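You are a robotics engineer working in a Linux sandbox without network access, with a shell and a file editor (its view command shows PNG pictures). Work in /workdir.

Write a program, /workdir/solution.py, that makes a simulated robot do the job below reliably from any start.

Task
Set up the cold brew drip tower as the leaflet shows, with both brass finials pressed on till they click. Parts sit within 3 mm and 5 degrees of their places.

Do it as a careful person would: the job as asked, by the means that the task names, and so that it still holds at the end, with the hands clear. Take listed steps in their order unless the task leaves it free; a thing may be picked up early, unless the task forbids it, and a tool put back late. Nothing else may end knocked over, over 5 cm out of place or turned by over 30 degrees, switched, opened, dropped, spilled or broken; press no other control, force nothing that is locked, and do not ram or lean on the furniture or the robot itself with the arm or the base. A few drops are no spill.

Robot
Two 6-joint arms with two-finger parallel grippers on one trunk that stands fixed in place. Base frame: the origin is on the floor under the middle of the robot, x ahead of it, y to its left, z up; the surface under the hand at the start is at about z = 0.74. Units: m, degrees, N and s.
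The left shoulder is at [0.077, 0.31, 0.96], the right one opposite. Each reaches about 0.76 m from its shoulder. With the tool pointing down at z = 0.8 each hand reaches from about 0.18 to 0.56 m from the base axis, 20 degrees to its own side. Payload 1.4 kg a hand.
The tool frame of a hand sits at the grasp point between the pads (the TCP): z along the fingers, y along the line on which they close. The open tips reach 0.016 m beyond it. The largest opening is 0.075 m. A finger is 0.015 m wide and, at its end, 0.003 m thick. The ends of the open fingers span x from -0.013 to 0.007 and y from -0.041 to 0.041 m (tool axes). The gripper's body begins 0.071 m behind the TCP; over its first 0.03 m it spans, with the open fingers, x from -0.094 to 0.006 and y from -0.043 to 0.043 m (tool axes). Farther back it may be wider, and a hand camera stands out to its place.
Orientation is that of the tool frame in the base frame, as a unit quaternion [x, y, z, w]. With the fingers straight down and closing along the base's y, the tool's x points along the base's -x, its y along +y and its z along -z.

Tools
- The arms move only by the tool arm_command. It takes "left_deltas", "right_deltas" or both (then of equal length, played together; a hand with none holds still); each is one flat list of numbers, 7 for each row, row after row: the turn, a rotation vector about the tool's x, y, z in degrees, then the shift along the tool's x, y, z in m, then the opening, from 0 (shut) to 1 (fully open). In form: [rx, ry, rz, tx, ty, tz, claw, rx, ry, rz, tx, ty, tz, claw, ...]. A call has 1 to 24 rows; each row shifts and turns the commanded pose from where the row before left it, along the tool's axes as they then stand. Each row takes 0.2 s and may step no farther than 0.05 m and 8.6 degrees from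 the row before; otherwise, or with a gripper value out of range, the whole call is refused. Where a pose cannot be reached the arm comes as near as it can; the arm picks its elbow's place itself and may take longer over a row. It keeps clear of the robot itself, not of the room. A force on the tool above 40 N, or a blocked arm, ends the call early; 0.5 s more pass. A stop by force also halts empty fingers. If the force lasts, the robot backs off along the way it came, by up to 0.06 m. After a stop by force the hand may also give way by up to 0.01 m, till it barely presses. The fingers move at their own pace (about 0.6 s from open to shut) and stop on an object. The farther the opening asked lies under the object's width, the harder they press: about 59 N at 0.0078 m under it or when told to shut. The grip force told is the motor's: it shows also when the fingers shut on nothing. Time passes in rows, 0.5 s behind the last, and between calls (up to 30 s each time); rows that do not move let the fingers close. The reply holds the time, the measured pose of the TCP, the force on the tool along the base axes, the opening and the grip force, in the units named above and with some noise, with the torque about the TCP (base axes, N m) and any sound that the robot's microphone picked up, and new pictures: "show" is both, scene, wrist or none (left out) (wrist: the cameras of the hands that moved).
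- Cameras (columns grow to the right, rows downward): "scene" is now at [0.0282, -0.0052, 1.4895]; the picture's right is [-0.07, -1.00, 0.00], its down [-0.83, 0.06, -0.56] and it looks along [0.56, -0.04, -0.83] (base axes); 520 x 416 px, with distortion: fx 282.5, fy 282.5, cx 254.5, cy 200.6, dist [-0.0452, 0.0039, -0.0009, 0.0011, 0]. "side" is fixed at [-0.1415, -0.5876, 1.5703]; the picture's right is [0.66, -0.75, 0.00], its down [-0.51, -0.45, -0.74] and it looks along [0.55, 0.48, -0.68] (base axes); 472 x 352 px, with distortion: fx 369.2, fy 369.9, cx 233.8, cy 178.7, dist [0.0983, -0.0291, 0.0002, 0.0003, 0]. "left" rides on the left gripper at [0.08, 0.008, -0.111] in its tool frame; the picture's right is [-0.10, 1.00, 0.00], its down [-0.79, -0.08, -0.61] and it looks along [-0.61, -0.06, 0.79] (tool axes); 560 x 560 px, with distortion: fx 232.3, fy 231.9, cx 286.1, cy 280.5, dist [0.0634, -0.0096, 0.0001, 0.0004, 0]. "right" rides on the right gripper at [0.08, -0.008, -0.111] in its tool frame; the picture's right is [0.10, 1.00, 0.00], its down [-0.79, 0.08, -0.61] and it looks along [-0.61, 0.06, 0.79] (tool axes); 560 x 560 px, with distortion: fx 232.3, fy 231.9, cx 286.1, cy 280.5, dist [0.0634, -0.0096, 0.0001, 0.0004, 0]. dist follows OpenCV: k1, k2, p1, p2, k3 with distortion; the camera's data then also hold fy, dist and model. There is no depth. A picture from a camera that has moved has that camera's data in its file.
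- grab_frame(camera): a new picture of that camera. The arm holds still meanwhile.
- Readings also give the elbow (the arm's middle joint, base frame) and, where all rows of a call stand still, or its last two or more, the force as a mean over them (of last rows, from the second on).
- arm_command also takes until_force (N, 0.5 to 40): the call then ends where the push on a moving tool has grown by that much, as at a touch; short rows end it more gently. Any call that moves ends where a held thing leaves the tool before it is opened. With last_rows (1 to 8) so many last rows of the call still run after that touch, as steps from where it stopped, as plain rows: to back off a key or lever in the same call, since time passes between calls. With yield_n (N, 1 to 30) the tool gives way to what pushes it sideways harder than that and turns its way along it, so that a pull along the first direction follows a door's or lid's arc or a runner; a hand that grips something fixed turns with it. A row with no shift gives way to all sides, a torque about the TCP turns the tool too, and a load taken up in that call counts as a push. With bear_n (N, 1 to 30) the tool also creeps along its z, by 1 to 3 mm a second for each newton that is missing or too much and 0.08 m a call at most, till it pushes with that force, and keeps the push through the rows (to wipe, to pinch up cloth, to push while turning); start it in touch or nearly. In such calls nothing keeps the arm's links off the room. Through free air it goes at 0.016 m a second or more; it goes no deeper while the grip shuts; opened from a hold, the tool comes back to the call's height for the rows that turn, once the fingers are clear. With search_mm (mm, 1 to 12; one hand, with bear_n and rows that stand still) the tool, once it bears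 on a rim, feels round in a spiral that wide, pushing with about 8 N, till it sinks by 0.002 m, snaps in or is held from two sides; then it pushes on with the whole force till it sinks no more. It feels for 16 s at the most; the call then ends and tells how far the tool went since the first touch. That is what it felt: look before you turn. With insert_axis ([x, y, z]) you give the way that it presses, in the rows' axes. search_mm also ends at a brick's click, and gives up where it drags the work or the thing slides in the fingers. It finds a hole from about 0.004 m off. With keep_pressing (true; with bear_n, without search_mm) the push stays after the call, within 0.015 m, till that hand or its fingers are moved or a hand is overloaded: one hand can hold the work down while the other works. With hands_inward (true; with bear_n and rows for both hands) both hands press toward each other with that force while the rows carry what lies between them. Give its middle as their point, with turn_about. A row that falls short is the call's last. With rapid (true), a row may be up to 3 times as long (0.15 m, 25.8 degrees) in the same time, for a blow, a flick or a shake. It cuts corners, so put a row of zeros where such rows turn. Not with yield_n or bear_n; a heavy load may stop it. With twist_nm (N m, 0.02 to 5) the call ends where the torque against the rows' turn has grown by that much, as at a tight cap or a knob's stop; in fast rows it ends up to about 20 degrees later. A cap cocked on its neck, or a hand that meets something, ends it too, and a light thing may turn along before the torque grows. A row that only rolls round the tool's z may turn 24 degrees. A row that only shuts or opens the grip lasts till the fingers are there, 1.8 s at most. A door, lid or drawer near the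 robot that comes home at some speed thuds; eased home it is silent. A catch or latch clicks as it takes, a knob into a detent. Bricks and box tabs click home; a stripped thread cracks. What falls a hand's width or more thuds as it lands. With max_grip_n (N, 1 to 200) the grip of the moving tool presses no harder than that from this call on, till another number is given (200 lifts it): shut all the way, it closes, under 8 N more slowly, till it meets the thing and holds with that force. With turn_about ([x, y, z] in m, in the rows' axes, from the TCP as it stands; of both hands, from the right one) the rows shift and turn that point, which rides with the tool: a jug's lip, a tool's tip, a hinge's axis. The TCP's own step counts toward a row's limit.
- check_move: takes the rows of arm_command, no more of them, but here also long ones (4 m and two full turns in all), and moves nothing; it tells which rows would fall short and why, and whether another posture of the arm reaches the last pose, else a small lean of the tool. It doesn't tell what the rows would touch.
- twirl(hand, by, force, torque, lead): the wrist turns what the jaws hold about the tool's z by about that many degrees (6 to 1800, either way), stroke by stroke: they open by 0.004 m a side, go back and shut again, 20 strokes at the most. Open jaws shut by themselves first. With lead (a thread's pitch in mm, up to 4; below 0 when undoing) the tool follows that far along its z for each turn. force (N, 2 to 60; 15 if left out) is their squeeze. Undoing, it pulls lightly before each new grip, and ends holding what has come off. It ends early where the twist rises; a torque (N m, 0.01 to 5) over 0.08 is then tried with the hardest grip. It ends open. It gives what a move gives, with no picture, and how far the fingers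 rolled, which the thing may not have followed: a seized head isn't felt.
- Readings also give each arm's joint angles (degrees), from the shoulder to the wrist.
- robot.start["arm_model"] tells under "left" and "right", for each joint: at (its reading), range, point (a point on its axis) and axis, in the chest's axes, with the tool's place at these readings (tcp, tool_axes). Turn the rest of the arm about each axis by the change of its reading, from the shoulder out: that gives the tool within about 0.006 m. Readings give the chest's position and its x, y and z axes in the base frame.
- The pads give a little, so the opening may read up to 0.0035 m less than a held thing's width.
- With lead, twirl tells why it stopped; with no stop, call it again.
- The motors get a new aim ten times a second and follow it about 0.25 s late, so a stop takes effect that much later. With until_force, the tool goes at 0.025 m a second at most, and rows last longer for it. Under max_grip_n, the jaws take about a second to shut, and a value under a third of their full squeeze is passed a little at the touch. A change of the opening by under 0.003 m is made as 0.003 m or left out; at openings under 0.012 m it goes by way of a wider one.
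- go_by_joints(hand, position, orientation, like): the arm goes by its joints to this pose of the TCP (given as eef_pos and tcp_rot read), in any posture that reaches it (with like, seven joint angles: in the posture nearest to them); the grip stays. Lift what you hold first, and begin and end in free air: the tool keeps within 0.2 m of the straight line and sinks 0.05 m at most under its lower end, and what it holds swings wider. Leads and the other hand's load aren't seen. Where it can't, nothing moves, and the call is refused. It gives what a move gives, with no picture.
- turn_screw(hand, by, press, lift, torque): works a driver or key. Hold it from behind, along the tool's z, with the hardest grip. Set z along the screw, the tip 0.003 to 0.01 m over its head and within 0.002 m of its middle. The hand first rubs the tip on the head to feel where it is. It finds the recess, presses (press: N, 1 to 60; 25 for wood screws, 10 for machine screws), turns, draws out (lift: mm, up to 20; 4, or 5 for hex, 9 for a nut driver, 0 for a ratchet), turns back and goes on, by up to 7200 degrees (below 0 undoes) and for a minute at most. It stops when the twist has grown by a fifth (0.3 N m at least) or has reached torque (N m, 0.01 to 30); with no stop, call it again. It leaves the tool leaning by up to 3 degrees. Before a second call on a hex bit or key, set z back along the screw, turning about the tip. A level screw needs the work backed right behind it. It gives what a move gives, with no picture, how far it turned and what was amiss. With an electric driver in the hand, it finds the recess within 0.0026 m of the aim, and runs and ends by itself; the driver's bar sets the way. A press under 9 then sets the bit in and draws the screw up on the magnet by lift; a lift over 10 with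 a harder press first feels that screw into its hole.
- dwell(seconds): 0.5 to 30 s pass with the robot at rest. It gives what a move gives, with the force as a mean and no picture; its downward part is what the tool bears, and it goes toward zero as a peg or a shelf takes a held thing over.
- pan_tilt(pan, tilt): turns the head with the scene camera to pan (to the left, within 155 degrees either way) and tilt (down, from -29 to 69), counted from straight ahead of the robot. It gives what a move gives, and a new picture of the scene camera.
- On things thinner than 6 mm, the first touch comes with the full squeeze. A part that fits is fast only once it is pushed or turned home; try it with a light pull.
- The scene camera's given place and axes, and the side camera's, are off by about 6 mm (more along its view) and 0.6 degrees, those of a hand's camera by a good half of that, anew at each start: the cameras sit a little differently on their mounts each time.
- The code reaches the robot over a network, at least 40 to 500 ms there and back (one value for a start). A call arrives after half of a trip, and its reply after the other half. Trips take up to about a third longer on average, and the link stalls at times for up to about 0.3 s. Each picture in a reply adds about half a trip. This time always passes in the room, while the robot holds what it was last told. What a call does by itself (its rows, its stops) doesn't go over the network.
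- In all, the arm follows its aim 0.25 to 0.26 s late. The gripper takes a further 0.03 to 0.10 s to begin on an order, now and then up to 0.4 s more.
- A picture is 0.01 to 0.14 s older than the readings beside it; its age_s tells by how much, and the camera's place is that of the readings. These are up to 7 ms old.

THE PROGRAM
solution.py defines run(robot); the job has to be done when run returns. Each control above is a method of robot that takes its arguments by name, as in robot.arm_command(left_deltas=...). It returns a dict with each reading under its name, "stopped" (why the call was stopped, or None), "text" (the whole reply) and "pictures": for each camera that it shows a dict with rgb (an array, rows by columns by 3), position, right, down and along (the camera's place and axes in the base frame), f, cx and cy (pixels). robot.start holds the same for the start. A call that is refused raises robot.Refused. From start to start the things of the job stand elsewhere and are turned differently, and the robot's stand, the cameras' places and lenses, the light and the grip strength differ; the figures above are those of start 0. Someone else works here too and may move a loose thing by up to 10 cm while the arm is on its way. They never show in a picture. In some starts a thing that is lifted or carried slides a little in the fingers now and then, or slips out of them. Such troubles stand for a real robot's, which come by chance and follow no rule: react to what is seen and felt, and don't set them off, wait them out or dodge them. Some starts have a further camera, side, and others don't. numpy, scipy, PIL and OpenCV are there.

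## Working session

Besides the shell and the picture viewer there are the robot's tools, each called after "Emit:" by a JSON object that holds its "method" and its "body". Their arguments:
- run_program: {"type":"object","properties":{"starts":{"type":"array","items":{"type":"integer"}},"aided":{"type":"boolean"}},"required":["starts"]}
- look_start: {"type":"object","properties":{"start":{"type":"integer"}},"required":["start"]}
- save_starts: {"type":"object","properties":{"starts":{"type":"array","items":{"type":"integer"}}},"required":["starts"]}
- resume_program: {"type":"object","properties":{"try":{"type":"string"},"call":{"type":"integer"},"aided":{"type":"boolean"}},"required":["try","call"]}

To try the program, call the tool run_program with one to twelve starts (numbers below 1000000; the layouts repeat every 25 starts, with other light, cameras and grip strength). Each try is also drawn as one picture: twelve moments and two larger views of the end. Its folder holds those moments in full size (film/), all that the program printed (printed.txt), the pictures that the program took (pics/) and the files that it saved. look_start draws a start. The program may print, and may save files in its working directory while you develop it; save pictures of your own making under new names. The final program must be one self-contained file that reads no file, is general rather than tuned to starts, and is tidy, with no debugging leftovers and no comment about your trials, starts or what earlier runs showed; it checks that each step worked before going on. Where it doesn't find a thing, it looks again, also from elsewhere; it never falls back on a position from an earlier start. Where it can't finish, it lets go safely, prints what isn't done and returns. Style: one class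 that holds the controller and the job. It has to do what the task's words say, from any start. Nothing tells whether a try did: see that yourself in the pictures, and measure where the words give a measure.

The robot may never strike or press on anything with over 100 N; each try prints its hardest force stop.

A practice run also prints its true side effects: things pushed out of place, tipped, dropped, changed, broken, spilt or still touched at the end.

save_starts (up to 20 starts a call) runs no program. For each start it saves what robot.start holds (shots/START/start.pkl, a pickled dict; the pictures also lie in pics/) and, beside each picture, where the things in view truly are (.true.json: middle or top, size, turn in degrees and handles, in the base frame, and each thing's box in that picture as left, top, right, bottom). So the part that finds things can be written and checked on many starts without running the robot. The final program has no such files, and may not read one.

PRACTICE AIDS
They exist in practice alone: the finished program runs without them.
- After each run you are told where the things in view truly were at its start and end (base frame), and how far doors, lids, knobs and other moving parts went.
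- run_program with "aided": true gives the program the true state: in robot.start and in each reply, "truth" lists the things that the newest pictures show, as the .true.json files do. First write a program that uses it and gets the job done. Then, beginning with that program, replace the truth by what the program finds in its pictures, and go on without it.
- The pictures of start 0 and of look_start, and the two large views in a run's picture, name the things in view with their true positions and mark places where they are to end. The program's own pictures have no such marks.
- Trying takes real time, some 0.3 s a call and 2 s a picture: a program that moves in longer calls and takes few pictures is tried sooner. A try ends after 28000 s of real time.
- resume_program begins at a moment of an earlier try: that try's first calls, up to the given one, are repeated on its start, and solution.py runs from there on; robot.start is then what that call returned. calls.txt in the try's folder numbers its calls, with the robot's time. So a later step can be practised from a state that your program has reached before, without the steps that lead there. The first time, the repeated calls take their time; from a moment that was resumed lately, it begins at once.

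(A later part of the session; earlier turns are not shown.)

```bash
cd /workdir; sed -n 1,460p dev/job.py
```

```text
class DripTower:
    """Finds the parts, and stacks them in the leaflet's order. A step that goes wrong raises RuntimeError; the
    table is then looked over again, and the job goes on from what is found."""

    def __init__(self, robot):
        self.robot = robot
        self.state = robot.start
        self.things = {}
        self.parts = []
        self.lost = []
        self.tried = []
        self.head = None
        self.heard = ""
        self.arms = {}
        for hand in HANDS:
            tool = node(hand, self.reading(hand))
            picture = robot.start["pictures"][hand]
            camera = node(hand + " camera", inv(tool.local) @ camera_pose(picture), tool)
            self.arms[hand] = SimpleNamespace(tool=tool, camera=camera, claw=1.0, held=None, misses=0, lessons=[],
                                              model=None, last=None, parked=False)
            self.find_mount(hand, picture)
            for y in (-0.15, 0.15):
                T = pose([0.42, 0.2 * side_of(hand) + y, 0.88], tool_axes(0, 0.3))
                self.learn(hand, T, np.zeros(6), spread(6, 6, 4, 4) ** 2)

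    # ------------------------------------------------------------ where the hands truly are

    def reading(self, hand):
        return pose(self.state[hand + "_eef_pos"], Rotation.from_quat(self.state[hand + "_tcp_rot"]).as_matrix())

    def opening(self, hand):
        return self.state[hand + "_opening"]

    def find_mount(self, hand, picture):
        """Finds how the camera sits on the hand from the outline of the open fingers."""
        arm = self.arms[hand]
        fingers = [node(f"finger {side}", pose([0, side * self.opening(hand) / 2, 0]), arm.tool,
                        make_shape(wire=FINGER_OUTLINE * [1, side, 1])) for side in (-1, 1)]
        return locate([make_view(picture, arm.camera)], fingers, arm.camera, spread(3.5, 3.5, 0.2, 0.2)).mean

    def learn(self, hand, reading, error, doubt):
        """Adds a seen error of the reading to the arm's error model, a Gaussian process."""
        arm = self.arms[hand]
        arm.lessons = arm.lessons[-39:] + [(reading, error_terms(hand, reading), error, doubt + CHANCE_ERROR)]
        readings, terms, errors, doubts = zip(*arm.lessons)
        readings, terms = np.array(readings), np.vstack(terms)
        K = terms @ terms.T + np.kron([likeness(readings, other) for other in readings], LOCAL_ERROR)
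        for k, doubt in enumerate(doubts):
            K[6 * k:6 * k + 6, 6 * k:6 * k + 6] += doubt
        back = np.linalg.inv(K)
        arm.model = SimpleNamespace(readings=readings, terms=terms, back=back, weights=back @ np.concatenate(errors))

    def expected_error(self, hand, reading):
        """The error of a reading, as a twist in the tool frame, and its covariance."""
        model = self.arms[hand].model
        terms = error_terms(hand, reading)
        link = terms @ model.terms.T + np.kron(likeness(model.readings, reading), LOCAL_ERROR)
        return link @ model.weights, terms @ terms.T + LOCAL_ERROR + CHANCE_ERROR - link @ model.back @ link.T

    def error_at(self, hand, reading):
        """The expected error, with what the newest picture showed beyond it."""
        error, last = self.expected_error(hand, reading)[0], self.arms[hand].last
        return exp6(error if last is None else error + likeness(reading, last[0]) ** 2 * last[1])

    def reading_for(self, hand, true):
        reading = true
        for _ in range(2):
            reading = true @ inv(self.error_at(hand, reading))
        return reading

    def tool(self, hand):
        return self.arms[hand].tool.local

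    # ------------------------------------------------------------ moving

    def row(self, hand, here, there):
        twist = log6(inv(here) @ there)
        return [*twist[3:] / DEG, *twist[:3], self.arms[hand].claw]

    def command(self, hand, rows, **options):
        self.state = self.robot.arm_command(**{hand + "_deltas": np.ravel(rows).tolist()}, **options)
        self.heard += self.state["text"].lower()
        arm = self.arms[hand]
        arm.tool.local = self.reading(hand) @ self.error_at(hand, self.reading(hand))
        return self.state["stopped"]

    def move(self, hand, targets, step=0.03, settle=False, **options):
        """Goes through true tool poses. With settle, the last millimetres always come from above and from the
        same side, which takes up the play of the joints."""
        arm = self.arms[hand]
        arm.parked = False
        goals = [self.reading_for(hand, T) for T in targets]
        legs = [(goal, step) for goal in goals]
        if settle:
            aside = shifted(goals[-1], 0.005 * posture(hand, goals[-1]).across * side_of(hand) + 0.006 * UP)
            legs[-1:] = [(aside, step), (aside, step), (goals[-1], 0.002)]
        rows, here = [], self.reading(hand)
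        for goal, pace in legs:
            way = log6(inv(here) @ goal)
            n = int(np.ceil(max(np.linalg.norm(way[:3]) / pace, np.linalg.norm(way[3:]) / (6 * DEG), 1)))
            shares = np.r_[0.4, np.ones(n - 1), 0.45, 0.15] if n > 1 and pace > 0.01 else np.ones(n)
            start = here
            for share in np.cumsum(shares) / shares.sum():
                there = start @ exp6(way * share)
                rows.append(self.row(hand, here, there))
                here = there
        if settle:
            rows.append([0] * 6 + [arm.claw])
        for first in range(0, len(rows), 24):
            stopped = self.command(hand, rows[first:first + 24], **options)
            if stopped and "until_force" in options:
                return
            if stopped:
                raise RuntimeError(f"the {hand} arm was stopped: {stopped}")

    def set_fingers(self, hand, opening, **options):
        arm = self.arms[hand]
        arm.claw = min(opening / 0.075, 1.0)
        self.command(hand, [[0] * 6 + [arm.claw]] * 2, **options)

    def let_go(self, hand):
        """Eases the grip before opening, lest the springy pads flick the part."""
        arm = self.arms[hand]
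        self.set_fingers(hand, 0, max_grip_n=6)
        self.set_fingers(hand, self.opening(hand) + 0.004)
        self.set_fingers(hand, HANDLING[arm.held.kind].gap)
        attach(arm.held, None)
        arm.held = None

    def gaps(self, points, but=None):
        """How far points are from the table, the walls and the known things but one."""
        middle = world(self.things["base"])[1, 3] if self.things else 0
        gaps = np.minimum(points[..., 2] - TABLE, WALLS - abs(points[..., 1] - middle))
        for thing in self.things.values():
            if thing is not but:
                local = apply(inv(world(thing)), points)
                near = np.linalg.norm(local - thing.shape.centre, axis=-1) < thing.shape.radius + 0.07
                if near.any():
                    gaps[near] = np.minimum(gaps[near], distance_to(thing.shape, local[near]))
        return gaps

    def surface(self, start, direction, but=None):
        """Where a ray first meets something."""
        points = start + np.arange(0, 1.3, 0.001)[:, None] * direction / np.linalg.norm(direction)
        return points[np.argmax(self.gaps(points, but) < 0.0005)]

    def clearance(self, hand, poses, opening, part=None, carried=None):
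        """How near the arm and the fingers come to anything but a part, at each of the tool poses. If that part
        is carried (its pose in the tool frame), it counts with the fingers."""
        fingers, body = gripper_balls(opening)
        balls = np.vstack([body, fingers])
        if carried is not None:
            skin = apply(carried, part.shape.skin)
            balls = np.vstack([balls, np.c_[skin, np.zeros(len(skin))]])
        poses = np.asarray(poses)
        points = balls[:, :3] @ poses[:, :3, :3].transpose(0, 2, 1) + poses[:, None, :3, 3]
        elbow, bend = [point[:, None] for point in posture(hand, poses).points[2:4]]
        gaps = self.gaps(np.hstack([points, bend + np.linspace(0, 0.6, 5)[:, None] * (elbow - bend)]), part)
        gaps, forearm = np.minimum(gaps[:, :-5], distance_to_stand(points) + 0.01) - balls[:, 3], gaps[:, -5:] - 0.04
        return np.minimum(gaps[:, :len(body)].min(1), forearm.min(1)), gaps[:, len(body):].min(1)

    def room(self, hand, poses):
        """The least room to a limit of the arm over true tool poses."""
        poses = np.asarray(poses)
        rough, half = posture(hand, poses).room.min(), (len(poses) + 1) // 2
        if not -15 * DEG < rough < 22 * DEG:
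            return rough
        return min(posture(hand, some @ inv(self.error_at(hand, end))).room.min()
                   for some, end in ((poses[:half], poses[0]), (poses[-half:], poses[-1])))

    def route(self, hand, start, goal, opening, part=None, carried=None):
        """The first way from one tool pose to another that stays clear of everything, and its spare clearance."""
        best, room = (None, -1.0), min(DEG, self.room(hand, [start]) - DEG)
        for corners in ways(hand, start, goal):
            path = np.array([T for a, b in zip(corners, corners[1:]) for T in waypoints(a, b)])
            if self.room(hand, path) < room:
                continue
            gaps = np.minimum(*self.clearance(hand, path, opening, part, carried))
            wanted = np.minimum(0.025, np.minimum(*[
                min(gaps[end], 0.012) - 0.002 + 0.25 * np.linalg.norm(path[:, :2, 3] - path[end, :2, 3], axis=1)
                for end in (0, -1)]))
            spare = np.min(gaps - wanted)
            if spare > best[1]:
                best = [b for a, b in zip(corners, corners[1:]) if not np.allclose(a, b, atol=1e-4)] or [goal], spare
            if spare > 0:
                break
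        return best

    def travel(self, hand, goal, settle=True):
        arm = self.arms[hand]
        opening = max(self.opening(hand), arm.claw * 0.075)
        way, spare = self.route(hand, self.tool(hand), goal, opening, arm.held, arm.held and arm.held.local)
        if spare < TIGHTEST:
            raise RuntimeError(f"no clear way for the {hand} hand")
        self.move(hand, way, 0.025 if arm.held else 0.04, settle)

    def raised(self, hand, T, height):
        """A tool pose lifted straight up toward a height over the table, as far as the arm can."""
        lifts = np.arange(0, max(TABLE + height - T[2, 3], 0) + 0.005, 0.01)
        return next((P for P in (shifted(T, lift * UP) for lift in lifts[::-1]) if self.room(hand, [P]) > 3 * DEG), T)

    def above(self, hand, kind, grip):
        """Where a hand first stops on its way to a grip: higher than any loose part."""
        return self.raised(hand, waiting(kind, grip), 0.16)

    def park(self, hand):
        arm = self.arms[hand]
        if not arm.parked:
            self.travel(hand, parking(hand), settle=False)
            arm.parked = True

    def make_way_for(self, hand):
        self.park(HANDS[hand == HANDS[0]])

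    # ------------------------------------------------------------ looking

    def survey(self):
        """Finds the base and the trays with their parts, from the head and then with both hands."""
        for hand in HANDS:
            self.move(hand, [self.raised(hand, self.tool(hand), 0.26)])
            self.park(hand)
        for pan, tilt in ((0, 55), (-12, 50), (12, 60)):
            picture = self.robot.pan_tilt(pan=pan, tilt=tilt)["pictures"]["scene"]
            head = make_view(picture, node("head", camera_pose(picture)))
            supports = {name: node(name, pose([0.46, y, TABLE]), None, SHAPES[name], kind=name, home=None)
                        for name, y in (("base", 0), ("frame tray", 0.25), ("glass tray", -0.25))}
            parts = [node(f"{kind} {k}", place, supports[tray], SHAPES[kind], kind=kind, home=place, step=None,
                          doubt=spread(0.7, 0.1, 0.1, 0.3)) for k, (kind, tray, place) in enumerate(KIT)]
            things = [*supports.values(), *parts]
            if min(locate([head], [t for t in things if name in lineage(t)], support, spread(90, 0, 0, 9),
                          tries=12000, keep=5).mean for name, support in supports.items()) > 0.3:
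                break
        else:
            raise RuntimeError("the base and the trays are not to be found")
        fit([head], things, [(head.camera, spread(6, 9, 0.6, 0.6), head.camera.local)]
            + [(t, spread(20, 0, 0, 3), t.local) for t in supports.values()])
        for part in parts:
            part.reviewed = world(part)
        self.head, self.parts, self.things = head, parts, {thing.name: thing for thing in things}
        self.measure(list(supports.values()))

    def measure(self, supports):
        """Takes a closer look with both hands at supports that only the head has found."""
        for support in supports:
            support.doubt = spread(4, 0, 0, 1)
        for hand in HANDS:
            spot = apply(world(self.things["base"]), [0, 0.11 * side_of(hand), 0.03])
            self.make_way_for(hand)
            for option in self.viewpoints(spot, [hand])[:3]:
                self.travel(hand, option.pose)
                if self.look(hand, search=True).good:
                    break
        for support in supports:
            support.doubt = spread(1, 0, 0, 0.3)

    def viewpoints(self, spot, hands):
        """Tool poses, high over the table, from which a hand's camera has a free sight of a spot."""
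        found = []
        for hand, pitch, aside, distance in product(hands, range(-10, 51, 10), range(-60, 61, 20), (0.27, 0.32, 0.38)):
            arm = self.arms[hand]
            R = tool_axes(bearing(hand, spot) + aside * DEG, pitch * DEG)
            sight = R @ [-0.26, 0, 0.966]
            T = pose(spot - distance * sight - R @ arm.camera.local[:3, 3], R)
            if T[2, 3] < TABLE + 0.16 or posture(hand, T).room < 0 or self.room(hand, [T]) < 4 * DEG \
                    or min(self.clearance(hand, [T], 0.075, arm.held, arm.held and arm.held.local)) < 0.025:
                continue
            hidden = self.gaps(spot + 0.01 * UP - np.arange(0.04, distance, 0.005)[:, None] * sight, arm.held).min() < 0
            cost = (aside / 60) ** 2 + ((pitch - 15) / 30) ** 2 + (distance - 0.27) * 15 + 4 * hidden + 4 * bool(arm.held)
            found.append(SimpleNamespace(hand=hand, pose=T, sight=sight, cost=cost))
        return sorted(found, key=lambda option: option.cost)

    def hand_view(self, hand):
        reply = self.robot.grab_frame(camera=hand)
        self.heard += reply["text"].lower()
        view = make_view(reply["pictures"][hand], self.arms[hand].camera)
        mask_own_gripper(view, self.opening(hand))
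        return view

    def look(self, hand, search=False, settled=True, unsure=None, ignore=(), leeway=None):
        """Takes a picture with a hand, and fits the hand, what it holds and all things to it. The unsure thing
        gets more leeway this time; those under ignore only hide others."""
        arm = self.arms[hand]
        view = self.hand_view(hand)
        reading = self.reading(hand)
        blockers = list(self.things.values())
        things = [t for t in blockers if t.name not in ignore]
        standing = [t for t in things if t is not arm.held]
        doubt = self.expected_error(hand, reading)[1]
        if leeway is None:
            leeway = np.linalg.cholesky(doubt + spread(1.2, 1.2, 0.2, 0.2) ** 2)
        before = [(n, n.local) for n in things + [arm.tool]]
        loose = [(t, t.doubt * (3 if t is unsure else 1), t.local if t.home is None else t.home) for t in things]
        loose.append((arm.tool, 1.5 * leeway, arm.tool.local))
        best = None
        for reach in (leeway, leeway + spread(3, 3, 0.7, 0.7)):
            for n, local in before:
                n.local = local
            if search or best is not None or np.sqrt(np.diag(doubt)[:3].sum()) > 0.002:
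                locate([view], standing, arm.tool, reach, blockers, tries=4000 if search or best else 1000, keep=3)
            result = fit([view], things, loose, blockers)
            result.scene = mean_match(result, standing)
            result.poses = [n.local for n, _ in before]
            if best is None or result.scene > best.scene:
                best = result
            if best.scene > 0.65:
                break
        best.view, best.good = view, best.scene > 0.5
        for (n, local), fitted in zip(before, best.poses):
            n.local = fitted if best.good and (n is arm.tool or self.shows(best, n)) else local
        if best.good:
            error = log6(inv(reading) @ arm.tool.local)
            if settled:
                self.learn(hand, reading, error, 9 * best.doubt[hand])
            arm.last = reading, error - self.expected_error(hand, reading)[0]
        return best

    def shows(self, seen, thing):
        return seen.count[thing.name] >= 6 and seen.match[thing.name] > 0.42

    def check(self, seen, part=None):
        """Makes sure that a picture shows a part, and nothing that is plainly out of place."""
        if not seen.good:
            raise RuntimeError("the table does not look as it did")
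        missing = [t for t in self.things.values() if not self.shows(seen, t) and not self.holder(t) and (
            t is part and seen.count[t.name] >= 6 or seen.count[t.name] >= 40 and seen.match[t.name] < 0.25)]
        for thing in missing:
            self.lose(thing)
        if missing:
            raise RuntimeError(f"the {missing[0].kind} is not where it should be")

    # ------------------------------------------------------------ finding again what has moved

    def lose(self, thing):
        if thing.kind in HANDLING and thing.name in self.things and not self.holder(thing):
            self.lost.append(self.things.pop(thing.name))

    def holder(self, part):
        return next((hand for hand in HANDS if self.arms[hand].held is part), None)

    def review(self):
        """Compares a new picture of the head with its last one, and finds again whatever has left its place."""
        for hand in HANDS:
            self.park(hand)
        now = make_view(self.robot.grab_frame(camera="scene")["pictures"]["scene"], self.head.camera)
        moved = [t for t in self.gone(now) if t.kind not in HANDLING]
        for support in moved:
            group = [t for t in self.things.values() if support.name in lineage(t)]
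            locate([now], group, support, spread(50, 0, 0, 12), tries=12000, keep=5)
        for thing in self.gone(now, moved):
            self.lose(thing)
        if moved:
            self.measure(moved)
        if self.lost:
            now.changed = changes(self.head, now)
            for hand in HANDS:
                balls = apply(inv(now.camera.local) @ parking(hand), np.vstack(gripper_balls(0.09))[:, :3])
                cv2.fillConvexPoly(now.changed, cv2.convexHull(pixels(now, balls).round().astype(np.int32)), 0)
            spots = [self.surface(now.camera.local[:3, 3], ray) for ray in rays_through(now, now.changed)]
            for part in sorted(self.lost, key=lambda part: -part.shape.radius):
                self.find(part, now, [spot for spot in spots if 0.22 < spot[0] < 0.8 and abs(spot[1]) < 0.6])
        self.head = now
        for part in self.parts:
            part.reviewed = world(part)

    def gone(self, now, followed=()):
        """The things whose edges showed in the head's last picture and no longer do."""
        things = [t for t in self.things.values() if not self.holder(t)]
        camera = [(now.camera, spread(1, 1, 0.1, 0.1), now.camera.local)]
        was, still = [fit([view], things, camera, scales=(2, 1.3, 0.9), spacing=1.5) for view in (self.head, now)]
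        for thing in things:
            if any(support.name in lineage(thing) for support in followed):
                was.match[thing.name] = 0.5
        return [t for t in things if still.count[t.name] >= 6 and was.match[t.name] > 0.3
                and still.match[t.name] < 0.6 * was.match[t.name]]

    def inspect(self, spot):
        """Two hand pictures of a spot from different sides, with the edges of the known things blanked out."""
        options, views = self.viewpoints(spot, HANDS), []
        while options and len(views) < 2:
            best = min(options, key=lambda option: option.cost)
            self.make_way_for(best.hand)
            self.travel(best.hand, best.pose)
            seen = self.look(best.hand, search=True)
            seen.view.camera = node(f"view {len(views)}", world(seen.view.camera))
            blank_edges(seen.view, seen.groups)
            views.append(seen.view)
            for option in options:
                option.cost += 12 * max(1 - np.linalg.norm(option.sight - best.sight) / 0.8, 0)
        return views

    def find(self, part, head, spots):
        """Searches for a part where it was, at the spots where the head's picture has changed, and then all
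        around."""
        centre = apply(world(part), part.shape.centre)
        likely = [self.surface(centre, -UP)] + sorted(spots, key=lambda spot: np.linalg.norm((spot - centre)[:2]))
        steps = sorted(product(np.arange(-3, 4) * 0.05, repeat=2), key=np.linalg.norm)
        around = [self.surface(centre + [x, y, 0.3], -UP) for x, y in steps]
        seats = [world(self.seat(step)) for step in self.open_steps() if step.kind == part.kind]
        near = [(T, spread(3, 3, 3, 2)) for T in [world(part), part.reviewed] + seats] \
            + [(T, spread(6, 10, 9, 8)) for T in seats]
        blockers, best = list(self.things.values()), SimpleNamespace(worth=0)

        def credit(T):
            """A part can't have come to a place at which the head sees no change."""
            probe = node("probe", T, None, part.shape)
            uv = np.vstack([s.uv for s in edge_samples(head, [probe], blockers + [probe], 1.5)] + [np.zeros((0, 2))])
            if len(uv) < 6 or np.linalg.norm((T - part.reviewed)[:3, 3]) < 0.008:
                return 1
            column, row = uv.round().astype(int).T
            return min(0.6 + cv2.dilate(head.changed, np.ones((3, 3), np.uint8))[row, column].mean(), 1)

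        for left, enough in ((likely, 0.58), (around, 0.45)):
            while left and best.worth < enough:
                group = [spot for spot in left if np.linalg.norm(spot - left[0]) < 0.1]
                left = [spot for spot in left if np.linalg.norm(spot - left[0]) >= 0.1]
                views = self.inspect(np.mean(group, 0) + 0.015 * UP)
                floors = [self.surface(spot + 0.005 * UP, -UP) for spot in group]
                for found in search(views, part.shape, near + lying_about(part.kind, floors), blockers):
                    found.worth *= credit(found.local)
                    best = max(best, found, key=lambda result: result.worth)
        if best.worth < 0.38:
            raise RuntimeError(f"the {part.kind} is not to be found")
        self.admit(part, best)

    def admit(self, part, found):
        """Enters a found part. If a seat or a level stance explains the pictures as well, that is where it is."""
        T, centre = found.local, apply(found.local, part.shape.centre)
        plain = [(self.seat(step), spread(0.5, 0.1, 0.1, 0.3)) for step in self.open_steps()
                 if step.kind == part.kind and (step is part.step or part.kind != "finial")]
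        for stance in stances(part.kind):
            heading = heading_of(T) if abs(stance[2, 2]) > 0.99 else np.arctan2(T[1, 2], T[0, 2])
            P = resting(part.kind, stance, centre, heading)
            P = shifted(P, centre - apply(P, part.shape.centre))
            drops = np.arange(0.01, -0.01, -0.0005)[:, None] * UP
            touches = self.gaps(apply(P, part.shape.skin) + drops[:, None]).min(1) < 0
            plain.append((node("stance", shifted(P, drops[touches.argmax()]), step=None), spread(3, 0.3, 0.2, 3)))
        part.parent, part.step, part.home = None, None, None
        part.local, part.doubt = T, spread(1.2, 1.2, 1.2, 0.3)
        for place, leeway in plain:
            P = world(place)
            if np.linalg.norm(apply(P, part.shape.centre) - centre) < 0.006 and askew(P, T) < 15 * DEG:
                result = try_pose(found.views, part.shape, P, leeway, list(self.things.values()))
                if result.worth > found.worth - 0.04 and not place.step:
                    part.local, part.doubt = result.local, level(part.shape, P, spread(1.2, 0.4, 0.2, 1))
                    break
                if result.worth > found.worth - 0.04 and np.linalg.norm((result.local - P)[:3, 3]) < 0.0025:
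                    self.settle(part, place)
                    break
        self.lost.remove(part)
        self.things[part.name] = part

    # ------------------------------------------------------------ planning

    def placed(self, step):
        return next((part for part in self.parts if part.step is step and part.name in self.things), None)

    def open_steps(self):
        """The steps that are not done, and whose seats are there."""
```

```bash
cd /workdir; sed -n 460,913p dev/job.py
```

```text
        """The steps that are not done, and whose seats are there."""
        return [step for step in STEPS if not self.placed(step) and all(self.placed(STEPS[k]) for k in step.on)]

    def loose_parts(self):
        return [part for part in self.parts if part.step is None and part.name in self.things and not self.holder(part)]

    def seat(self, step):
        """Where a part's foot belongs: on the pegs or in the opening of the parts below it, as they truly stand."""
        base = self.things["base"]
        local = pose([0, step.y, step.z])
        tops = [apply(self.placed(STEPS[k]).local, [0, 0, step.z + step.depth - STEPS[k].z]) for k in step.on]
        if tops:
            local[:2, 3] = np.mean(tops, 0)[:2]
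        if len(tops) == 2:
            line = (tops[1] - tops[0]) * np.sign(STEPS[step.on[1]].y)
            local = local @ spun(np.arctan2(-line[0], line[1]))
        return node("seat", local, base, step=step, depth=step.depth, cost=0)

    def in_the_way(self, kind, place):
        """The loose parts that lie where a part of that kind is to go."""
        return [part for part in self.loose_parts()
                if distance_to(SHAPES[kind], apply(inv(world(place)) @ world(part), part.shape.skin)).min() < 0.002]

    def flat_spots(self, part):
        """Poses in which a part can be set down on free flat spots, away from the other parts, each with a cost.
        One that was found lying may be laid down again, turned another way."""
        base = world(self.things["base"])
        others = np.array([world(other)[:3, 3] for other in self.loose_parts() if other is not part] + [base[:3, 3]])
        floors = [self.surface(apply(base, [x, y, 0.03]), -UP, part)
                  for x, y in product(np.arange(-0.15, 0.14, 0.04), np.arange(-0.44, 0.45, 0.04))]
        floors = [floor for floor in floors if floor[2] < TABLE + 0.006]
        floors.sort(key=lambda floor: np.linalg.norm(floor - part.reviewed[:3, 3]) + np.linalg.norm(floor - base[:3, 3])
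                    - 4 * min(np.linalg.norm(others - floor, axis=1).min(), 0.13))
        upright, *lying = stances(part.kind)
        ways_down = [(upright, 0)] * (part.kind != "water chamber")
        if tilt_of(part.reviewed) > 10 * DEG:
            ways_down += product([T for T in lying if abs(T[2, 2]) < 0.2][-1:], range(-90, 91, 30))
        for stance, heading in ways_down:
            T = resting(part.kind, stance, np.zeros(3), heading * DEG)
            outline = apply(T, part.shape.skin[::2]) * [1, 1, 0]
            outline *= 1 + 0.015 / np.linalg.norm(outline, axis=1).clip(0.005)[:, None]
            footprint = 0.005 * UP + np.linspace(0, 1, 8)[:, None, None] * outline
            used = []
            for floor in floors:
                if len(used) < 6 and all(np.linalg.norm(floor - other) > 0.07 for other in used) \
                        and self.gaps(floor + footprint, part).min() > 0.003:
                    used.append(floor)
                    yield shifted(T, floor), len(used)

    def rests(self, part):
        """Places to set a part down on, from which a hand can take it on to its seat: a free one of its kind in
        the tray, unless it has balked at its seat, or flat spots."""
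        step = next((step for step in STEPS if step.kind == part.kind and not self.placed(step)))
        hand = self.holder(part)
        homes = [node("rest", place, self.things[tray], step=None, depth=step.depth,
                      cost=40 * bool(hand and self.arms[hand].misses >= 2))
                 for kind, tray, place in KIT if kind == part.kind]
        found = [home for home in homes if all(other is part for other in self.in_the_way(part.kind, home))
                 and np.linalg.norm((world(home) - part.reviewed)[:3, 2:]) > 0.01]
        seat = world(self.things["base"]) @ pose([0, step.y, step.z])
        usual = [grip for grip in grips(part.kind) if grip.point[2] == HANDLING[part.kind].heights[0]
                 and 15 * DEG < grip.pitch < 95 * DEG]
        onward = sorted(((grip.cost + self.ease(side, part, seat, grip.pose, step.depth)[1], side, grip.pose)
                         for side, grip in product(HANDS, usual)), key=itemgetter(0))
        for T, cost in self.flat_spots(part):
            least = HOPELESS
            for seating, side, grip in onward:
                if seating < least - 5:
                    least = min(least, seating + self.ease(side, part, T, grip, 0.05)[1])
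            if least < HOPELESS or hand:
                found += [node("rest", shifted(T, drop * MM * UP), step=None, depth=0, cost=cost + least + 2 * drop)
                          for drop in ((0, 8) if hand else (0,))]
        return sorted(found, key=lambda place: place.cost)

    def ease(self, hand, part, T, grip, rise):
        """The spin about its own axis at which a hand holds a part at T most at ease, and the cost of that. Once
        the part is in the hand, less room will do."""
        how, slack = HANDLING[part.kind], 4 * bool(self.holder(part))
        angles = (0, np.pi) if part.kind == "plate" else np.arctan2(T[2, 1], T[2, 0]) + np.arange(36) * 10 * DEG
        spins = np.array([spun(angle) for angle in angles])
        poses = T @ spins @ grip
        arm = posture(hand, poses)
        strain = (arm.twist / DEG / 25) ** 2 + (poses[:, 2, 1] / 0.15) ** 2
        best = None, HOPELESS
        for k in np.argsort(strain):
            if strain[k] >= best[1] or arm.room[k] < -10 * DEG or abs(poses[k, 2, 1]) > 0.55:
                continue
            way = [poses[k], waiting(part.kind, poses[k]), shifted(poses[k], rise * UP)]
            room = self.room(hand, way) / DEG
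            if room < 1.5 - slack / 3:
                continue
            near, close = [gaps.min() / MM for gaps in self.clearance(hand, way, how.gap, part)]
            if near < 3 - slack:
                continue
            close = min(close, self.clearance(hand, way[:1], how.width, part)[1][0] / MM)
            cost = strain[k] + (max(12 - room, 0) / 4) ** 2 + (max(22 - near, 0) / 6) ** 2 \
                + (max(12 - close, 0) / 5) ** 2
            if close > -1 - slack and cost < best[1]:
                best = spins[k], cost
        return best

    def choose(self, hand, part, grip, places):
        """The place that suits a grip best, with the part's spin there and the cost."""
        best = None
        for place in places:
            if best is None or place.cost < best.cost:
                spin, cost = self.ease(hand, part, world(place), grip, place.depth + HANDLING[part.kind].hover)
                if spin is not None and (best is None or cost + place.cost < best.cost):
                    best = SimpleNamespace(place=place, spin=spin, cost=cost + place.cost)
        return best

    def passage(self, hand, part, grip, start, goal):
        """The spare clearance on the way with a part from start to a chosen place, and on the way back."""
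        how, there = HANDLING[part.kind], world(goal.place) @ goal.spin @ grip
        over = shifted(there, (goal.place.depth + how.hover) * UP)
        return min(self.route(hand, start, over, how.width, part, inv(grip))[1],
                   self.route(hand, waiting(part.kind, there), parking(hand), how.gap, part)[1])

    def best_plan(self, parts, places):
        """The best part, hand and grip to get to one of the places, if there is any. The plan that is cheapest so
        far is always the next to be checked further."""
        def taking(plan):
            plan.spin, cost = self.ease(plan.hand, plan.part, world(plan.part), plan.grip.pose, 0.05)
            return None if plan.spin is None else cost

        def putting(plan):
            plan.goal = self.choose(plan.hand, plan.part, plan.grip.pose, places)
            return plan.goal and plan.goal.cost - places[0].cost

        def carrying(plan):
            hand, part, how = plan.hand, plan.part, HANDLING[plan.part.kind]
            grip = world(part) @ plan.spin @ plan.grip.pose
            spare = self.route(hand, parking(hand), self.above(hand, part.kind, grip), how.gap)[1]
            if spare > TIGHTEST:
                spare = min(spare, self.passage(hand, part, plan.grip.pose, shifted(grip, how.rise * UP), plan.goal))
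            return (max(-spare / MM, 0) / 3) ** 2 if spare > TIGHTEST else None

        queue, checks, routes = [], (taking, putting, carrying), 0
        for part, hand in product(parts if places else (), HANDS):
            aside = apply(inv(world(self.things["base"])), world(part)[:3, 3])[1]
            nearer = (max(world(other)[0, 3] for other in parts) - world(part)[0, 3]) * (part.kind == "plate")
            for grip in grips(part.kind):
                cost = grip.cost + 5 * (aside * side_of(hand) < -0.08) + 30 * nearer + sum(
                    8 * np.exp(-((grip.pitch - pitch) / (8 * DEG)) ** 2) for used, pitch in self.tried if used == hand)
                heappush(queue, (cost, len(queue), 0, SimpleNamespace(part=part, hand=hand, grip=grip)))
        while queue:
            cost, number, passed, plan = heappop(queue)
            if passed == len(checks):
                plan.cost = cost
                return plan
            routes += checks[passed] is carrying
            more = checks[passed](plan) if routes <= 24 else None
            if more is not None:
                heappush(queue, (cost + more, number, passed + 1, plan))
        return None

    def plan(self, step):
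        """What to take next for a step: a part for it, or else one that has to be laid better or moved away."""
        seat, loose = self.seat(step), self.loose_parts()
        wanted = self.in_the_way(step.kind, seat) or [part for part in loose if part.kind == step.kind]
        if not wanted:
            raise RuntimeError(f"there is no {step.kind}")

        direct = [part for part in wanted if part.kind == step.kind], [seat]
        plan = self.best_plan(*direct)
        moves = [] if plan else [direct] + [([part], self.rests(part)) for part in wanted]
        for move in moves[1:]:
            plan = plan or self.best_plan(*move)
        loose.sort(key=lambda other: min(np.linalg.norm((world(other) - world(part))[:3, 3]) for part in wanted))
        neighbours = [part for part in loose if part not in wanted][:4]
        for others in [[other] for other in neighbours] + [neighbours]:
            if plan is None:
                known = self.things
                self.things = {name: thing for name, thing in known.items() if thing not in others}
                helps = any(self.best_plan(*move) for move in moves)
                self.things = known
                for other in others if helps else ():
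                    plan = plan or self.best_plan([other], self.rests(other))
        if plan is None:
            raise RuntimeError(f"no hand can bring the {step.kind} to its place")
        return plan

    # ------------------------------------------------------------ the job

    def grip_leeway(self, hand, slide, deep, swing, sink=0):
        """How the held part may shift in the fingers: across and along the camera's sight (mm), about their
        closing line (degrees), and straight down (mm)."""
        arm = self.arms[hand]
        sight = (apply(arm.held.local, arm.held.shape.centre) - arm.camera.local[:3, 3]) * [1, 0, 1]
        sight /= np.linalg.norm(sight)
        in_tool = np.diag([0, 0, 0, 0.5 * DEG, swing * DEG, 0.5 * DEG])
        in_tool[:3, :3] = np.c_[slide * np.cross([0, 1, 0], sight), [0, 0.4, 0], deep * sight] * MM
        if arm.held.kind == "plate":
            in_tool += np.diag([0, 0.5 * MM, 0, 1.5 * DEG, 0, 1.5 * DEG])
        down = np.r_[self.tool(hand)[2, :3] * [1, 0, 1] * sink * MM, 0, 0, 0]
        return adjoint(inv(arm.held.local)) @ np.linalg.cholesky(in_tool @ in_tool.T + np.outer(down, down))

    def slipped(self, hand):
        """Whether the fingers no longer stand at the width of the part that they took."""
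        part = self.arms[hand].held
        return part is not None and abs(self.opening(hand) + 0.001 - HANDLING[part.kind].width) > 0.006

    def watch(self, hand, aloft=True, **options):
        """Looks with a hand that holds a part, and follows the part if it has slid in the fingers. A slide
        along its own length hardly spoils the match, so that is always looked for while all of it is in sight."""
        part = self.arms[hand].held
        if self.slipped(hand):
            raise RuntimeError(f"the {part.kind} has slipped")
        seen = self.look(hand, **options)
        for leeway, share in (((1, 0.3, 2, 10), 2 if aloft else 0.85), ((6, 4, 10), 0.85), ((12, 8, 25), 0.7)):
            if seen.match[part.name] < share * part.match:
                kept = part.local
                found = locate([seen.view], [part], part, self.grip_leeway(hand, *leeway), list(self.things.values()))
                if found.mean > seen.match[part.name] + 0.08:
                    part.home = part.local
                    seen = self.look(hand, **options)
                else:
                    part.local = kept
        part.match = max(seen.match[part.name], 0.6)
        return seen

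    def take(self, plan):
        """Comes to a part in stages, making sure at each that it is still there, grips it and lifts it."""
        hand, part, how = plan.hand, plan.part, HANDLING[plan.part.kind]
        arm = self.arms[hand]
        self.tried.append((hand, plan.grip.pitch))
        part.local, part.home, part.doubt = part.local @ plan.spin, None, adjoint(inv(plan.spin)) @ part.doubt

        def grip():
            return world(part) @ plan.grip.pose

        arm.claw = min(how.gap / 0.075, 1.0)
        self.make_way_for(hand)
        self.travel(hand, self.above(hand, part.kind, grip()))
        self.check(self.look(hand), part)
        self.travel(hand, waiting(part.kind, grip()))
        self.check(self.look(hand, unsure=part), part)
        near = between(grip(), waiting(part.kind, grip()), 0.5 if part.kind == "plate" else 0.25)
        self.move(hand, [near], 0.015, settle=True)
        self.check(self.look(hand), part)
        for _ in range(3):
            self.move(hand, [grip()], 0.004)
            if np.linalg.norm((grip() - self.tool(hand))[:3, 3]) < 0.002:
                break
        if np.linalg.norm((grip() - self.tool(hand))[:3, 3]) > 0.004:
            raise RuntimeError(f"the hand does not get to the {part.kind}")
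        self.set_fingers(hand, 0, max_grip_n=200)
        attach(part, arm.tool)
        arm.held, arm.misses = part, 0
        if abs(self.opening(hand) + 0.001 - how.width) > 0.003:
            self.let_go(hand)
            self.lose(part)
            raise RuntimeError(f"the {part.kind} is not between the fingers")
        if part.kind != "plate":
            part.local[1, 3] -= apply(part.local, plan.grip.point)[1]
        part.home, part.match, part.doubt = part.local, 0.7, self.grip_leeway(hand, 2, 0.7, 1.5)
        self.move(hand, [shifted(self.tool(hand), how.rise * UP)], 0.008)
        self.watch(hand, settled=False)
        part.home, part.doubt = part.local, self.grip_leeway(hand, 1, 0.15, 1)

    def put(self, hand, place, spin):
        """Lines the held part up over its place by sight, lowers it, and lets go once it is seen to be down."""
        arm = self.arms[hand]
        part, how, depth = arm.held, HANDLING[arm.held.kind], place.depth
        pressed = part.kind == "finial" and place.step is not None

        def over(height):
            return shifted(world(place) @ spin, height * UP) @ inv(part.local)

        def offset(**options):
            """How far the part is to the side of its place, and how high over it."""
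            seen = self.watch(hand, **options)
            if place.step and not (seen.good and self.shows(seen, part)):
                raise RuntimeError(f"the {part.kind} is not seen over its seat")
            off = (world(part) - world(place))[:3, 3]
            return np.hypot(*off[:2]), off[2]

        def eased(height, share):
            """The pose at a height that makes good only a share of the sideways error, lest it overshoots."""
            goal = over(height)
            T = between(self.tool(hand), goal, share)
            return shifted(T, ((goal @ part.local)[2, 3] - (T @ part.local)[2, 3]) * UP)

        def line_up():
            for share in (1.0, 0.7, 0.7, 0.7):
                if place.step:
                    place.local = self.seat(place.step).local
                self.move(hand, [eased(depth + 0.005, share)], 0.008, settle=True)
                aside, height = offset()
                if aside < (0.0008 if depth else 0.004) and askew(world(part), world(place)) < 1.2 * DEG:
                    break
            return height

        def lower(height):
            """Goes down in short steps; returns whether the part got to its place."""
            floor, lag = 0.0025 * pressed, 0.0
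            while height > floor + 0.002 and lag < 0.004:
                goal = max(min(height, depth + 0.002) - 0.006 + np.clip(lag, 0, 0.003), floor + 0.0008)
                self.move(hand, [eased(goal, 0.5)], 0.003, until_force=15)
                aside, height = offset(aloft=False, settled=False)
                lag = max(0.6 * lag + height - goal, 0) + 0.0005 * (goal < floor + 0.001)
                if aside > 0.004:
                    break
            return height < floor + 0.0035

        arm.misses += 1
        lowest = over(how.hover + depth)
        self.travel(hand, self.raised(hand, lowest, lowest[2, 3] - TABLE + 0.02))
        self.check(self.watch(hand))
        sunk = depth + 0.005 - (world(part) - world(place))[2, 3]
        if sunk > 0:
            self.move(hand, [shifted(self.tool(hand), sunk * UP)], 0.008)
        if place.step and (self.room(hand, [over(0), over(depth)]) < 0
                           or min(self.clearance(hand, [over(0)], how.width, part)) < -0.002):
            raise RuntimeError(f"the {part.kind} has slid too far in the fingers")
        for _ in range(4):
            if lower(line_up()) or not depth:
                break
            self.move(hand, [eased(depth + 0.008, 0.5)], 0.004)
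            offset(settled=False)
        else:
            raise RuntimeError(f"the {part.kind} does not go down onto its place")
        if pressed and not any(self.press(hand, part, world(place)) for _ in range(3)):
            raise RuntimeError("the finial does not click")
        self.let_go(hand)
        self.settle(part, place)
        self.move(hand, [waiting(part.kind, self.tool(hand))], 0.01)
        self.check(self.look(hand, settled=False), part)

    def settle(self, part, place):
        """Notes that a part now stands at a place."""
        step = place.step
        local = pose([0, step.y, step.z]) if step else place.local
        part.parent, part.step, part.local, part.home = place.parent, step, local, local if place.depth else None
        part.doubt = spread(HANDLING[part.kind].play, 0.15, 0.15, 0.3) if place.depth else spread(2, 2, 2, 0.3)

    def press(self, hand, part, seat):
        """Pushes a held finial straight down, harder step by step, and returns whether it snapped. The arm is
        soft, so each joint is aimed ahead by what it will give; the camera keeps the pillar from being pushed
        aside."""
        arm = self.arms[hand]
        swaying = [other.name for other in self.parts if other.step and other.step.z > 0.14]
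        gap = seat[:3, 3] - world(part)[:3, 3]
        true, aim, last = shifted(self.tool(hand), gap), self.reading(hand), arm.last
        rest, drift = shifted(aim, gap), np.zeros(3)

        def push(force):
            nonlocal aim
            goal = leaning(hand, true, -force * UP) @ inv(true) @ shifted(rest, -drift)
            path = [between(aim, goal, share) for share in (0, 0.25, 0.5, 0.75, 1, 1, 1)]
            aim = goal
            return self.command(hand, [self.row(hand, a, b) for a, b in zip(path, path[1:])])

        def snapped():
            return "snap" in self.heard or "click" in self.heard

        self.heard = ""
        for force in range(6, 35, 4):
            if push(force):
                aim = self.reading(hand)
                break
            if snapped():
                break
            arm.tool.local = true
            self.look(hand, settled=False, ignore=swaying, leeway=spread(1.5, 0.7, 0.8, 0.8))
            aside = np.r_[(world(part) - seat)[:2, 3], 0]
            if np.linalg.norm(aside) > 0.006:
                break
            drift += 0.6 * aside
        drift /= 2
        push(force / 2)
        drift[:] = 0
        arm.last = last
        push(0)
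        if not snapped():
            self.watch(hand, aloft=False, settled=False)
        return snapped()

    def destination(self, hand, step):
        """Where the held part can go: to the step's seat, or else to a rest from which it can be taken better."""
        arm, seat = self.arms[hand], self.seat(step)
        part, grip = arm.held, inv(arm.held.local)
        seated = part.kind == step.kind and arm.misses < 2 and not self.in_the_way(step.kind, seat)
        for places in [[seat]] * seated + [None]:
            places = places or self.rests(part)
            while goal := self.choose(hand, part, grip, places):
                if self.passage(hand, part, grip, self.tool(hand), goal) > TIGHTEST:
                    return goal
                places = [place for place in places if place is not goal.place]
        raise RuntimeError(f"there is no place to set the {part.kind} down")

    def advance(self, step):
        """Moves one part, to the step's seat if it can."""
        if not any(arm.held for arm in self.arms.values()):
            self.take(self.plan(step))
        hand = next(hand for hand in HANDS if self.arms[hand].held)
        goal = self.destination(hand, step)
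        self.make_way_for(hand)
        self.put(hand, goal.place, goal.spin)
        if goal.place.step:
            self.tried = []

    def set_down(self, hand):
        """Lowers what a hand still has hold of onto whatever is below it, and opens the fingers."""
        part = self.arms[hand].held
        if part and self.opening(hand) > 0.003:
            floor = self.surface(world(part)[:3, 3], -UP, part)
            height = apply(world(part), part.shape.skin)[:, 2].min() - floor[2]
            self.move(hand, [shifted(self.tool(hand), -height * UP)], 0.005, until_force=15)
        if part:
            self.let_go(hand)
            self.lose(part)

    def withdraw(self, hand):
        """After trouble: parts with what has slipped, and lifts the hand straight up."""
        if self.slipped(hand):
            self.set_down(hand)
        if not self.arms[hand].parked:
            T = self.tool(hand)
            self.move(hand, [self.raised(hand, T, max(T[2, 3] - TABLE + 0.04, 0.18))], 0.01)

    def give_up(self):
        """Says what is not done, lets go and moves the hands clear, as far as each of that can be done."""
        print("Not done:", ", ".join(step.kind for step in STEPS if not self.placed(step)))
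        for action, hand in product((self.set_down, self.withdraw, self.park), HANDS):
            try:
                action(hand)
            except Exception as trouble:
                print("Trouble:", trouble)

    def build(self):
        """Works through the steps; the head looks the table over before each of them and after the last."""
        troubles = 0
        for _ in range(4 * len(STEPS)):
            try:
                for hand in HANDS if troubles else ():
                    self.withdraw(hand)
                if not self.things:
                    self.survey()
                self.review()
                if not self.open_steps():
                    return
                self.advance(self.open_steps()[0])
                troubles = 0
            except Exception as trouble:
                print("Trouble:", trouble)
                troubles += 1
                if troubles > 5:
                    break
        self.give_up()


def run(robot):
    DripTower(robot).build()
```

```bash
cd /workdir; cat dev/hook.py; cat dev/sabotage.py; cat dev/st.py dev/sumry.py dev/pl.sh
```

```text
# ---- dev logging (not part of the final program)
import pickle, time, traceback, copy, os
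KINDS = {'drip tower base':'base','long pillar':'long pillar','short pillar':'short pillar','holder plate':'plate','small carafe':'carafe','grounds chamber':'grounds chamber','stem filter':'filter','water chamber':'water chamber','chamber lid':'lid','brass finial':'finial','tower glass tray':'glass tray','tower frame tray':'frame tray'}
LOG = []
_print = print
def print(*a, **k):
    _print(*a, **k)
    if a and a[0] == 'Trouble:' and type(a[1]) is not RuntimeError: _print('BUG', traceback.format_exc()[-700:])
def r1(v, k=1): return ' '.join(f'{x:.{k}f}' for x in np.ravel(v))
class Spy:
    def __init__(s, robot):
        s.r = robot; s.start = robot.start; s.Refused = robot.Refused; s.n = 0; s.truth = robot.start.get('truth'); s.pic = None; s.clock = 0
    def __getattr__(s, name):
        def call(**kw):
            rep = getattr(s.r, name)(**kw); s.n += 1
            if rep.get('pictures'): s.truth = rep.get('truth'); s.pic = list(rep['pictures'].values())[0]
            s.clock = rep.get('clock', s.clock)
            LOG.append(dict(type='call', n=s.n, name=name, kw=kw, rep={k: v for k, v in rep.items()}))
            if name == 'arm_command':
                h = 'left' if 'left_deltas' in kw else 'right'
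                extra = [l for l in rep['text'].split('\n') if not l.startswith(('left_', 'right_', 'clock', 'chest', 'head', 'left joints', 'right joints'))]
                opts = {k: v for k, v in kw.items() if 'deltas' not in k and k != 'insert_axis'}
                if extra or opts or rep['stopped'] or h + '_mean force' in rep:
                    print(f'  #{s.n} t{s.clock} {h} {opts} F {rep[h+"_force"]} open {rep[h+"_opening"]*1000:.1f} grip {rep[h+"_grip_force"]} stop {str(rep["stopped"])[:90]}', [e for e in extra if not e.startswith('stopped')])
            return rep
        return call
def true_foot(t):
    return np.array(t['centre'])
def snapshot(job):
    return {k: (t.parent.name if t.parent else None, t.local.copy()) for k, t in list(job.things.items()) + [(h, a.tool) for h, a in job.arms.items()] + [(h + ' camera', a.camera) for h, a in job.arms.items()]}
def wrap(name, fn):
    orig = getattr(DripTower, name)
    setattr(DripTower, name, lambda self, *a, **k: fn(orig, self, *a, **k))
def _look(orig, self, hand, *a, **k):
    before = snapshot(self); T0 = self.tool(hand).copy(); t0 = time.process_time()
    res = orig(self, hand, *a, **k)
    spy = self.robot; part = getattr(self, '_part', None); s = ''
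    if part is not None:
        s = f'{part.name} m {res.match.get(part.name,0):.2f}/{res.count.get(part.name,0)}'
        if part is self.arms[hand].held and part.name in before:
            d = part.local @ inv(before[part.name][1]); s += f' slid {r1(d[:3,3]/MM)} {r1(log6(d)[3:]/DEG)}'
        base = world(self.things['base']); T = inv(base) @ world(part)
        if abs(T[1, 3]) < 0.09 and part.name in self.things:
            s += f' at {r1(T[:3,3]/MM)} tilt {r1(T[:2,2]/DEG)}' + (f' yaw {heading_of(T)/DEG:.1f}' if part.kind == 'plate' else '')
            tr = [t for t in spy.truth or [] if KINDS.get(t['name']) == part.kind]; tb = [t for t in spy.truth or [] if t['name'] == 'drip tower base']
            if tr and tb:
                c = apply(world(part), part.shape.centre); t = min(tr, key=lambda t: np.linalg.norm(t['centre'] - c))
                v = (np.array(t['centre']) - tb[0]['centre']) @ base[:3, :3]
                s += f' | true mid {r1(v[:2]/MM,0)} foot {(t["foot_top_z"][0]-TABLE)/MM:.0f} tilt {t["tilt"]}'
    print(f' #{spy.n} look {hand[0]} scene {res.scene:.2f} dhand {r1((self.tool(hand)[:3,3]-T0[:3,3])/MM)} {s} cpu {time.process_time()-t0:.1f}')
    LOG.append(dict(type='look', n=spy.n, hand=hand, before=before, after=snapshot(self), truth=spy.truth, opening=self.opening(hand), reading=self.reading(hand), match=res.match, count=res.count, part=part and part.name))
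    return res
def _plan(orig, self, *a, **k):
    t0 = time.process_time(); p = orig(self, *a, **k); self._part = p.part
    az = lambda T: np.arctan2(-T[0, 1], T[1, 1]) / DEG
    print(f'PLAN #{self.robot.n} t{self.robot.clock} {p.part.name} {p.hand} pitch {p.grip.pitch/DEG:.0f} at {r1(p.grip.point/MM,0)} az {az(world(p.part)@p.spin@p.grip.pose):.0f}->{az(world(p.goal.place)@p.goal.spin@p.grip.pose):.0f} to {p.goal.place.name} cost {p.cost:.1f} cpu {time.process_time()-t0:.1f}')
    return p
def _review(orig, self):
    self.head.responses.clear()
    pickle.dump({k: v for k, v in self.__dict__.items() if k not in ('robot', 'state')}, open(f'state{self.robot.n}.pkl', 'wb'))
    self._base0 = np.r_[[t for t in self.robot.start['truth'] if t['name'] == 'drip tower base'][0]['centre'][:2], TABLE] if self.robot.start.get('truth') else 0
    print(f'REVIEW #{self.robot.n} lost {[p.name for p in self.lost]}')
    return orig(self)
def _gone(orig, self, now, *a):
    r = orig(self, now, *a)
    LOG.append(dict(type='head', n=self.robot.n, snap=snapshot(self), camera=now.camera.local.copy(), truth=self.robot.truth))
    if r: print(f'GONE #{self.robot.n}', [t.name for t in r])
    return r
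def _admit(orig, self, part, found):
    orig(self, part, found); T = world(part); c = apply(T, part.shape.centre)
    tr = [t for t in self.robot.truth or [] if KINDS.get(t['name']) == part.kind]
    t = min(tr, key=lambda t: np.linalg.norm(t['centre'] - c)) if tr else None
    print(f'FOUND #{self.robot.n} {part.name} at {r1(c/MM,0)} tilt {tilt_of(T)/DEG:.0f} top toward {np.arctan2(T[1,2],T[0,2])/DEG:.0f} worth {found.worth:.2f} seated {part.step is not None} | true {t and (t["centre"], t["tilt"], t["yaw"])} rel', t and r1((c - world(self.things['base'])[:3, 3] - t['centre'] + self._base0) / MM, 0))
def _put(orig, self, hand, place, spin):
    if place.step is None: print(f'REST #{self.robot.n} {r1(world(place)[:3,3]/MM,0)} tilt {tilt_of(world(place))/DEG:.0f} cost {place.cost}')
    part = self.arms[hand].held
    for item in list(SABOTAGE):
        if item['kind'] == part.kind:
            SABOTAGE.remove(item); T = self.tool(hand)
            goal = shifted(T, np.array(item['by']) * MM) @ pose(R=turn(np.array(item.get('turn', (0, 0, 0))) * DEG))
            self.move(hand, [shifted(T, max(item['by'][2], 0) * MM * UP), goal], 0.02); self.set_fingers(hand, 0.075); self.robot.dwell(seconds=item.get('wait', 1)); self.move(hand, [shifted(self.tool(hand), item.get('up', 0.04) * UP)], 0.02); self.set_fingers(hand, 0, max_grip_n=200)
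            print(f'DROPPED #{self.robot.n}', item); raise RuntimeError('test drop')
    return orig(self, hand, place, spin)
_search = search
def search(*a):
    t0 = time.process_time(); R = _search(*a); r = max(R, key=lambda r: r.worth, default=SimpleNamespace(worth=0, mean=0)); print(f'  search {len(a[2])} candidates worth {r.worth:.2f} mean {r.mean:.2f} cpu {time.process_time()-t0:.0f}', r1(r.local[:3, 3] / MM, 0) if r.worth else ''); return R
for _n in ('look', 'plan', 'review', 'gone', 'admit', 'put'): wrap(_n, globals()['_' + _n])
SABOTAGE = []
_run = run
def run(robot):
    spy = Spy(robot); LOG.append(dict(type='start', rep=robot.start))
    if os.path.exists('/workdir/dev/sabotage.py'):
        env = dict(start=robot.start); exec(open('/workdir/dev/sabotage.py').read(), env); SABOTAGE[:] = env['items']
    try:
        if robot.start.get('clock', 1) > 0.5:
            path, n = open('/workdir/dev/resume.txt').read().split(); spy.n = int(n)
            job = DripTower.__new__(DripTower); job.__dict__.update(pickle.load(open(f'/workdir/runs/{path}/state{n}.pkl', 'rb')))
            job.robot = spy; job.state = spy.dwell(seconds=0.5)
            for t in list(job.things.values()) + job.parts: t.shape = SHAPES[t.kind]
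            for t in job.parts: t.step = t.step and STEPS[STEPS.index(t.step)]
            job.build()
        else:
            _run(spy)
        print('END')
    except Exception as e:
        print('CRASH', traceback.format_exc()[-900:])
        spy.dwell(seconds=2); spy.grab_frame(camera='scene')
    finally:
        pickle.dump(LOG, open('log.pkl', 'wb'))
        print('cpu', round(time.process_time()), 'calls', spy.n); print(' ' * 2500)
import numpy as np
rng = np.random.default_rng(int(abs(start['left_eef_pos'][0]) * 1e4) + int(abs(start['right_eef_pos'][1]) * 1e5) + int(start['pictures']['scene']['f'] * 100))
kinds = ['long pillar', 'short pillar', 'plate', 'water chamber'] + list(rng.permutation(['filter', 'finial', 'lid', 'carafe', 'grounds chamber'])[:1])
items = [dict(kind=str(k), by=(int(rng.normal() * 5), int(rng.normal() * 5), int(rng.uniform(30, 100))), turn=(int(rng.normal() * 4), int(rng.normal() * 4), 0)) for k in kinds]
import sys; sys.path.insert(0,'/workdir/dev')
from lg import *
import time
def state(run,n):
    J=DripTower.__new__(DripTower); J.__dict__.update(pickle.load(open(f'/workdir/runs/{run}/state{n}.pkl','rb')))
    for t in list(J.things.values())+J.parts: t.shape=SHAPES[t.kind]
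    for t in J.parts: t.step=t.step and STEPS[STEPS.index(t.step)]
    J.state=[c for k,c in calls(load(run)).items() if k<=n and 'left_opening' in c['rep']][-1]['rep']
    return J
import sys; sys.path.insert(0,'/workdir/dev')
from lg import *
def events(L):
    prev=None; out=[]
    for l in L:
        if l['type']=='look' and l['part'] in l['after'] and l['after'][l['part']][0] in HANDS:
            p=l['part']; T=l['after'][p][1]
            if prev and prev[0]==p:
                d=T@inv(prev[1]); e=log6(d)
                if np.linalg.norm(e[:3])>0.002 or np.linalg.norm(e[3:])>2*DEG: out.append(f"#{l['n']} {p} slid {e[:3]/MM} {e[3:]/DEG}")
            prev=p,T
        elif l['type']=='look': prev=None
    return out
for run in [r.split('/')[-1] for a in sys.argv[1:] for r in sorted(glob.glob(f'/workdir/runs/{a}*'))]:
    txt=[l for l in open(f'/workdir/runs/{run}/printed.txt').read().split('\n') if l.strip()]
    plans=[(i,l.split()) for i,l in enumerate(txt) if l.startswith('PLAN')]; s=''
    for (i,w),(j,_) in zip(plans,plans[1:]+[(len(txt),0)]):
        h='L' if 'left' in w else 'R'; s+=f" {w[3][:2]}{h}{w[w.index('pitch')+1]}:{sum(' look ' in l for l in txt[i:j])}"
    print(run,s,'snaps',sum('snap' in l for l in txt))
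    last=''
    for l in txt:
        if l.startswith('  #') or l.startswith(' #'): last=l.split()[0]
        if l.startswith('  search') or not l.startswith((' ','PLAN','REVIEW','END','cpu')): print('    ',last if l.startswith('Tr') else '',l[:200])
        elif 'out of reach' in l: print('    ',l[:30],l[l.index('out of reach'):][:140])
    try:
        for e in events(load(run))[:8]: print('     ',e)
    except FileNotFoundError: print('     no log')
#!/bin/bash
grep -v '^ *$' /workdir/runs/$1*/printed.txt | sed -E 's/ cpu [0-9.]+$//; s/ stop None//; s/\[\]//; s/ chamber//; s/ pillar//' | grep -v "until_force': 15} F" | cut -c1-190
```

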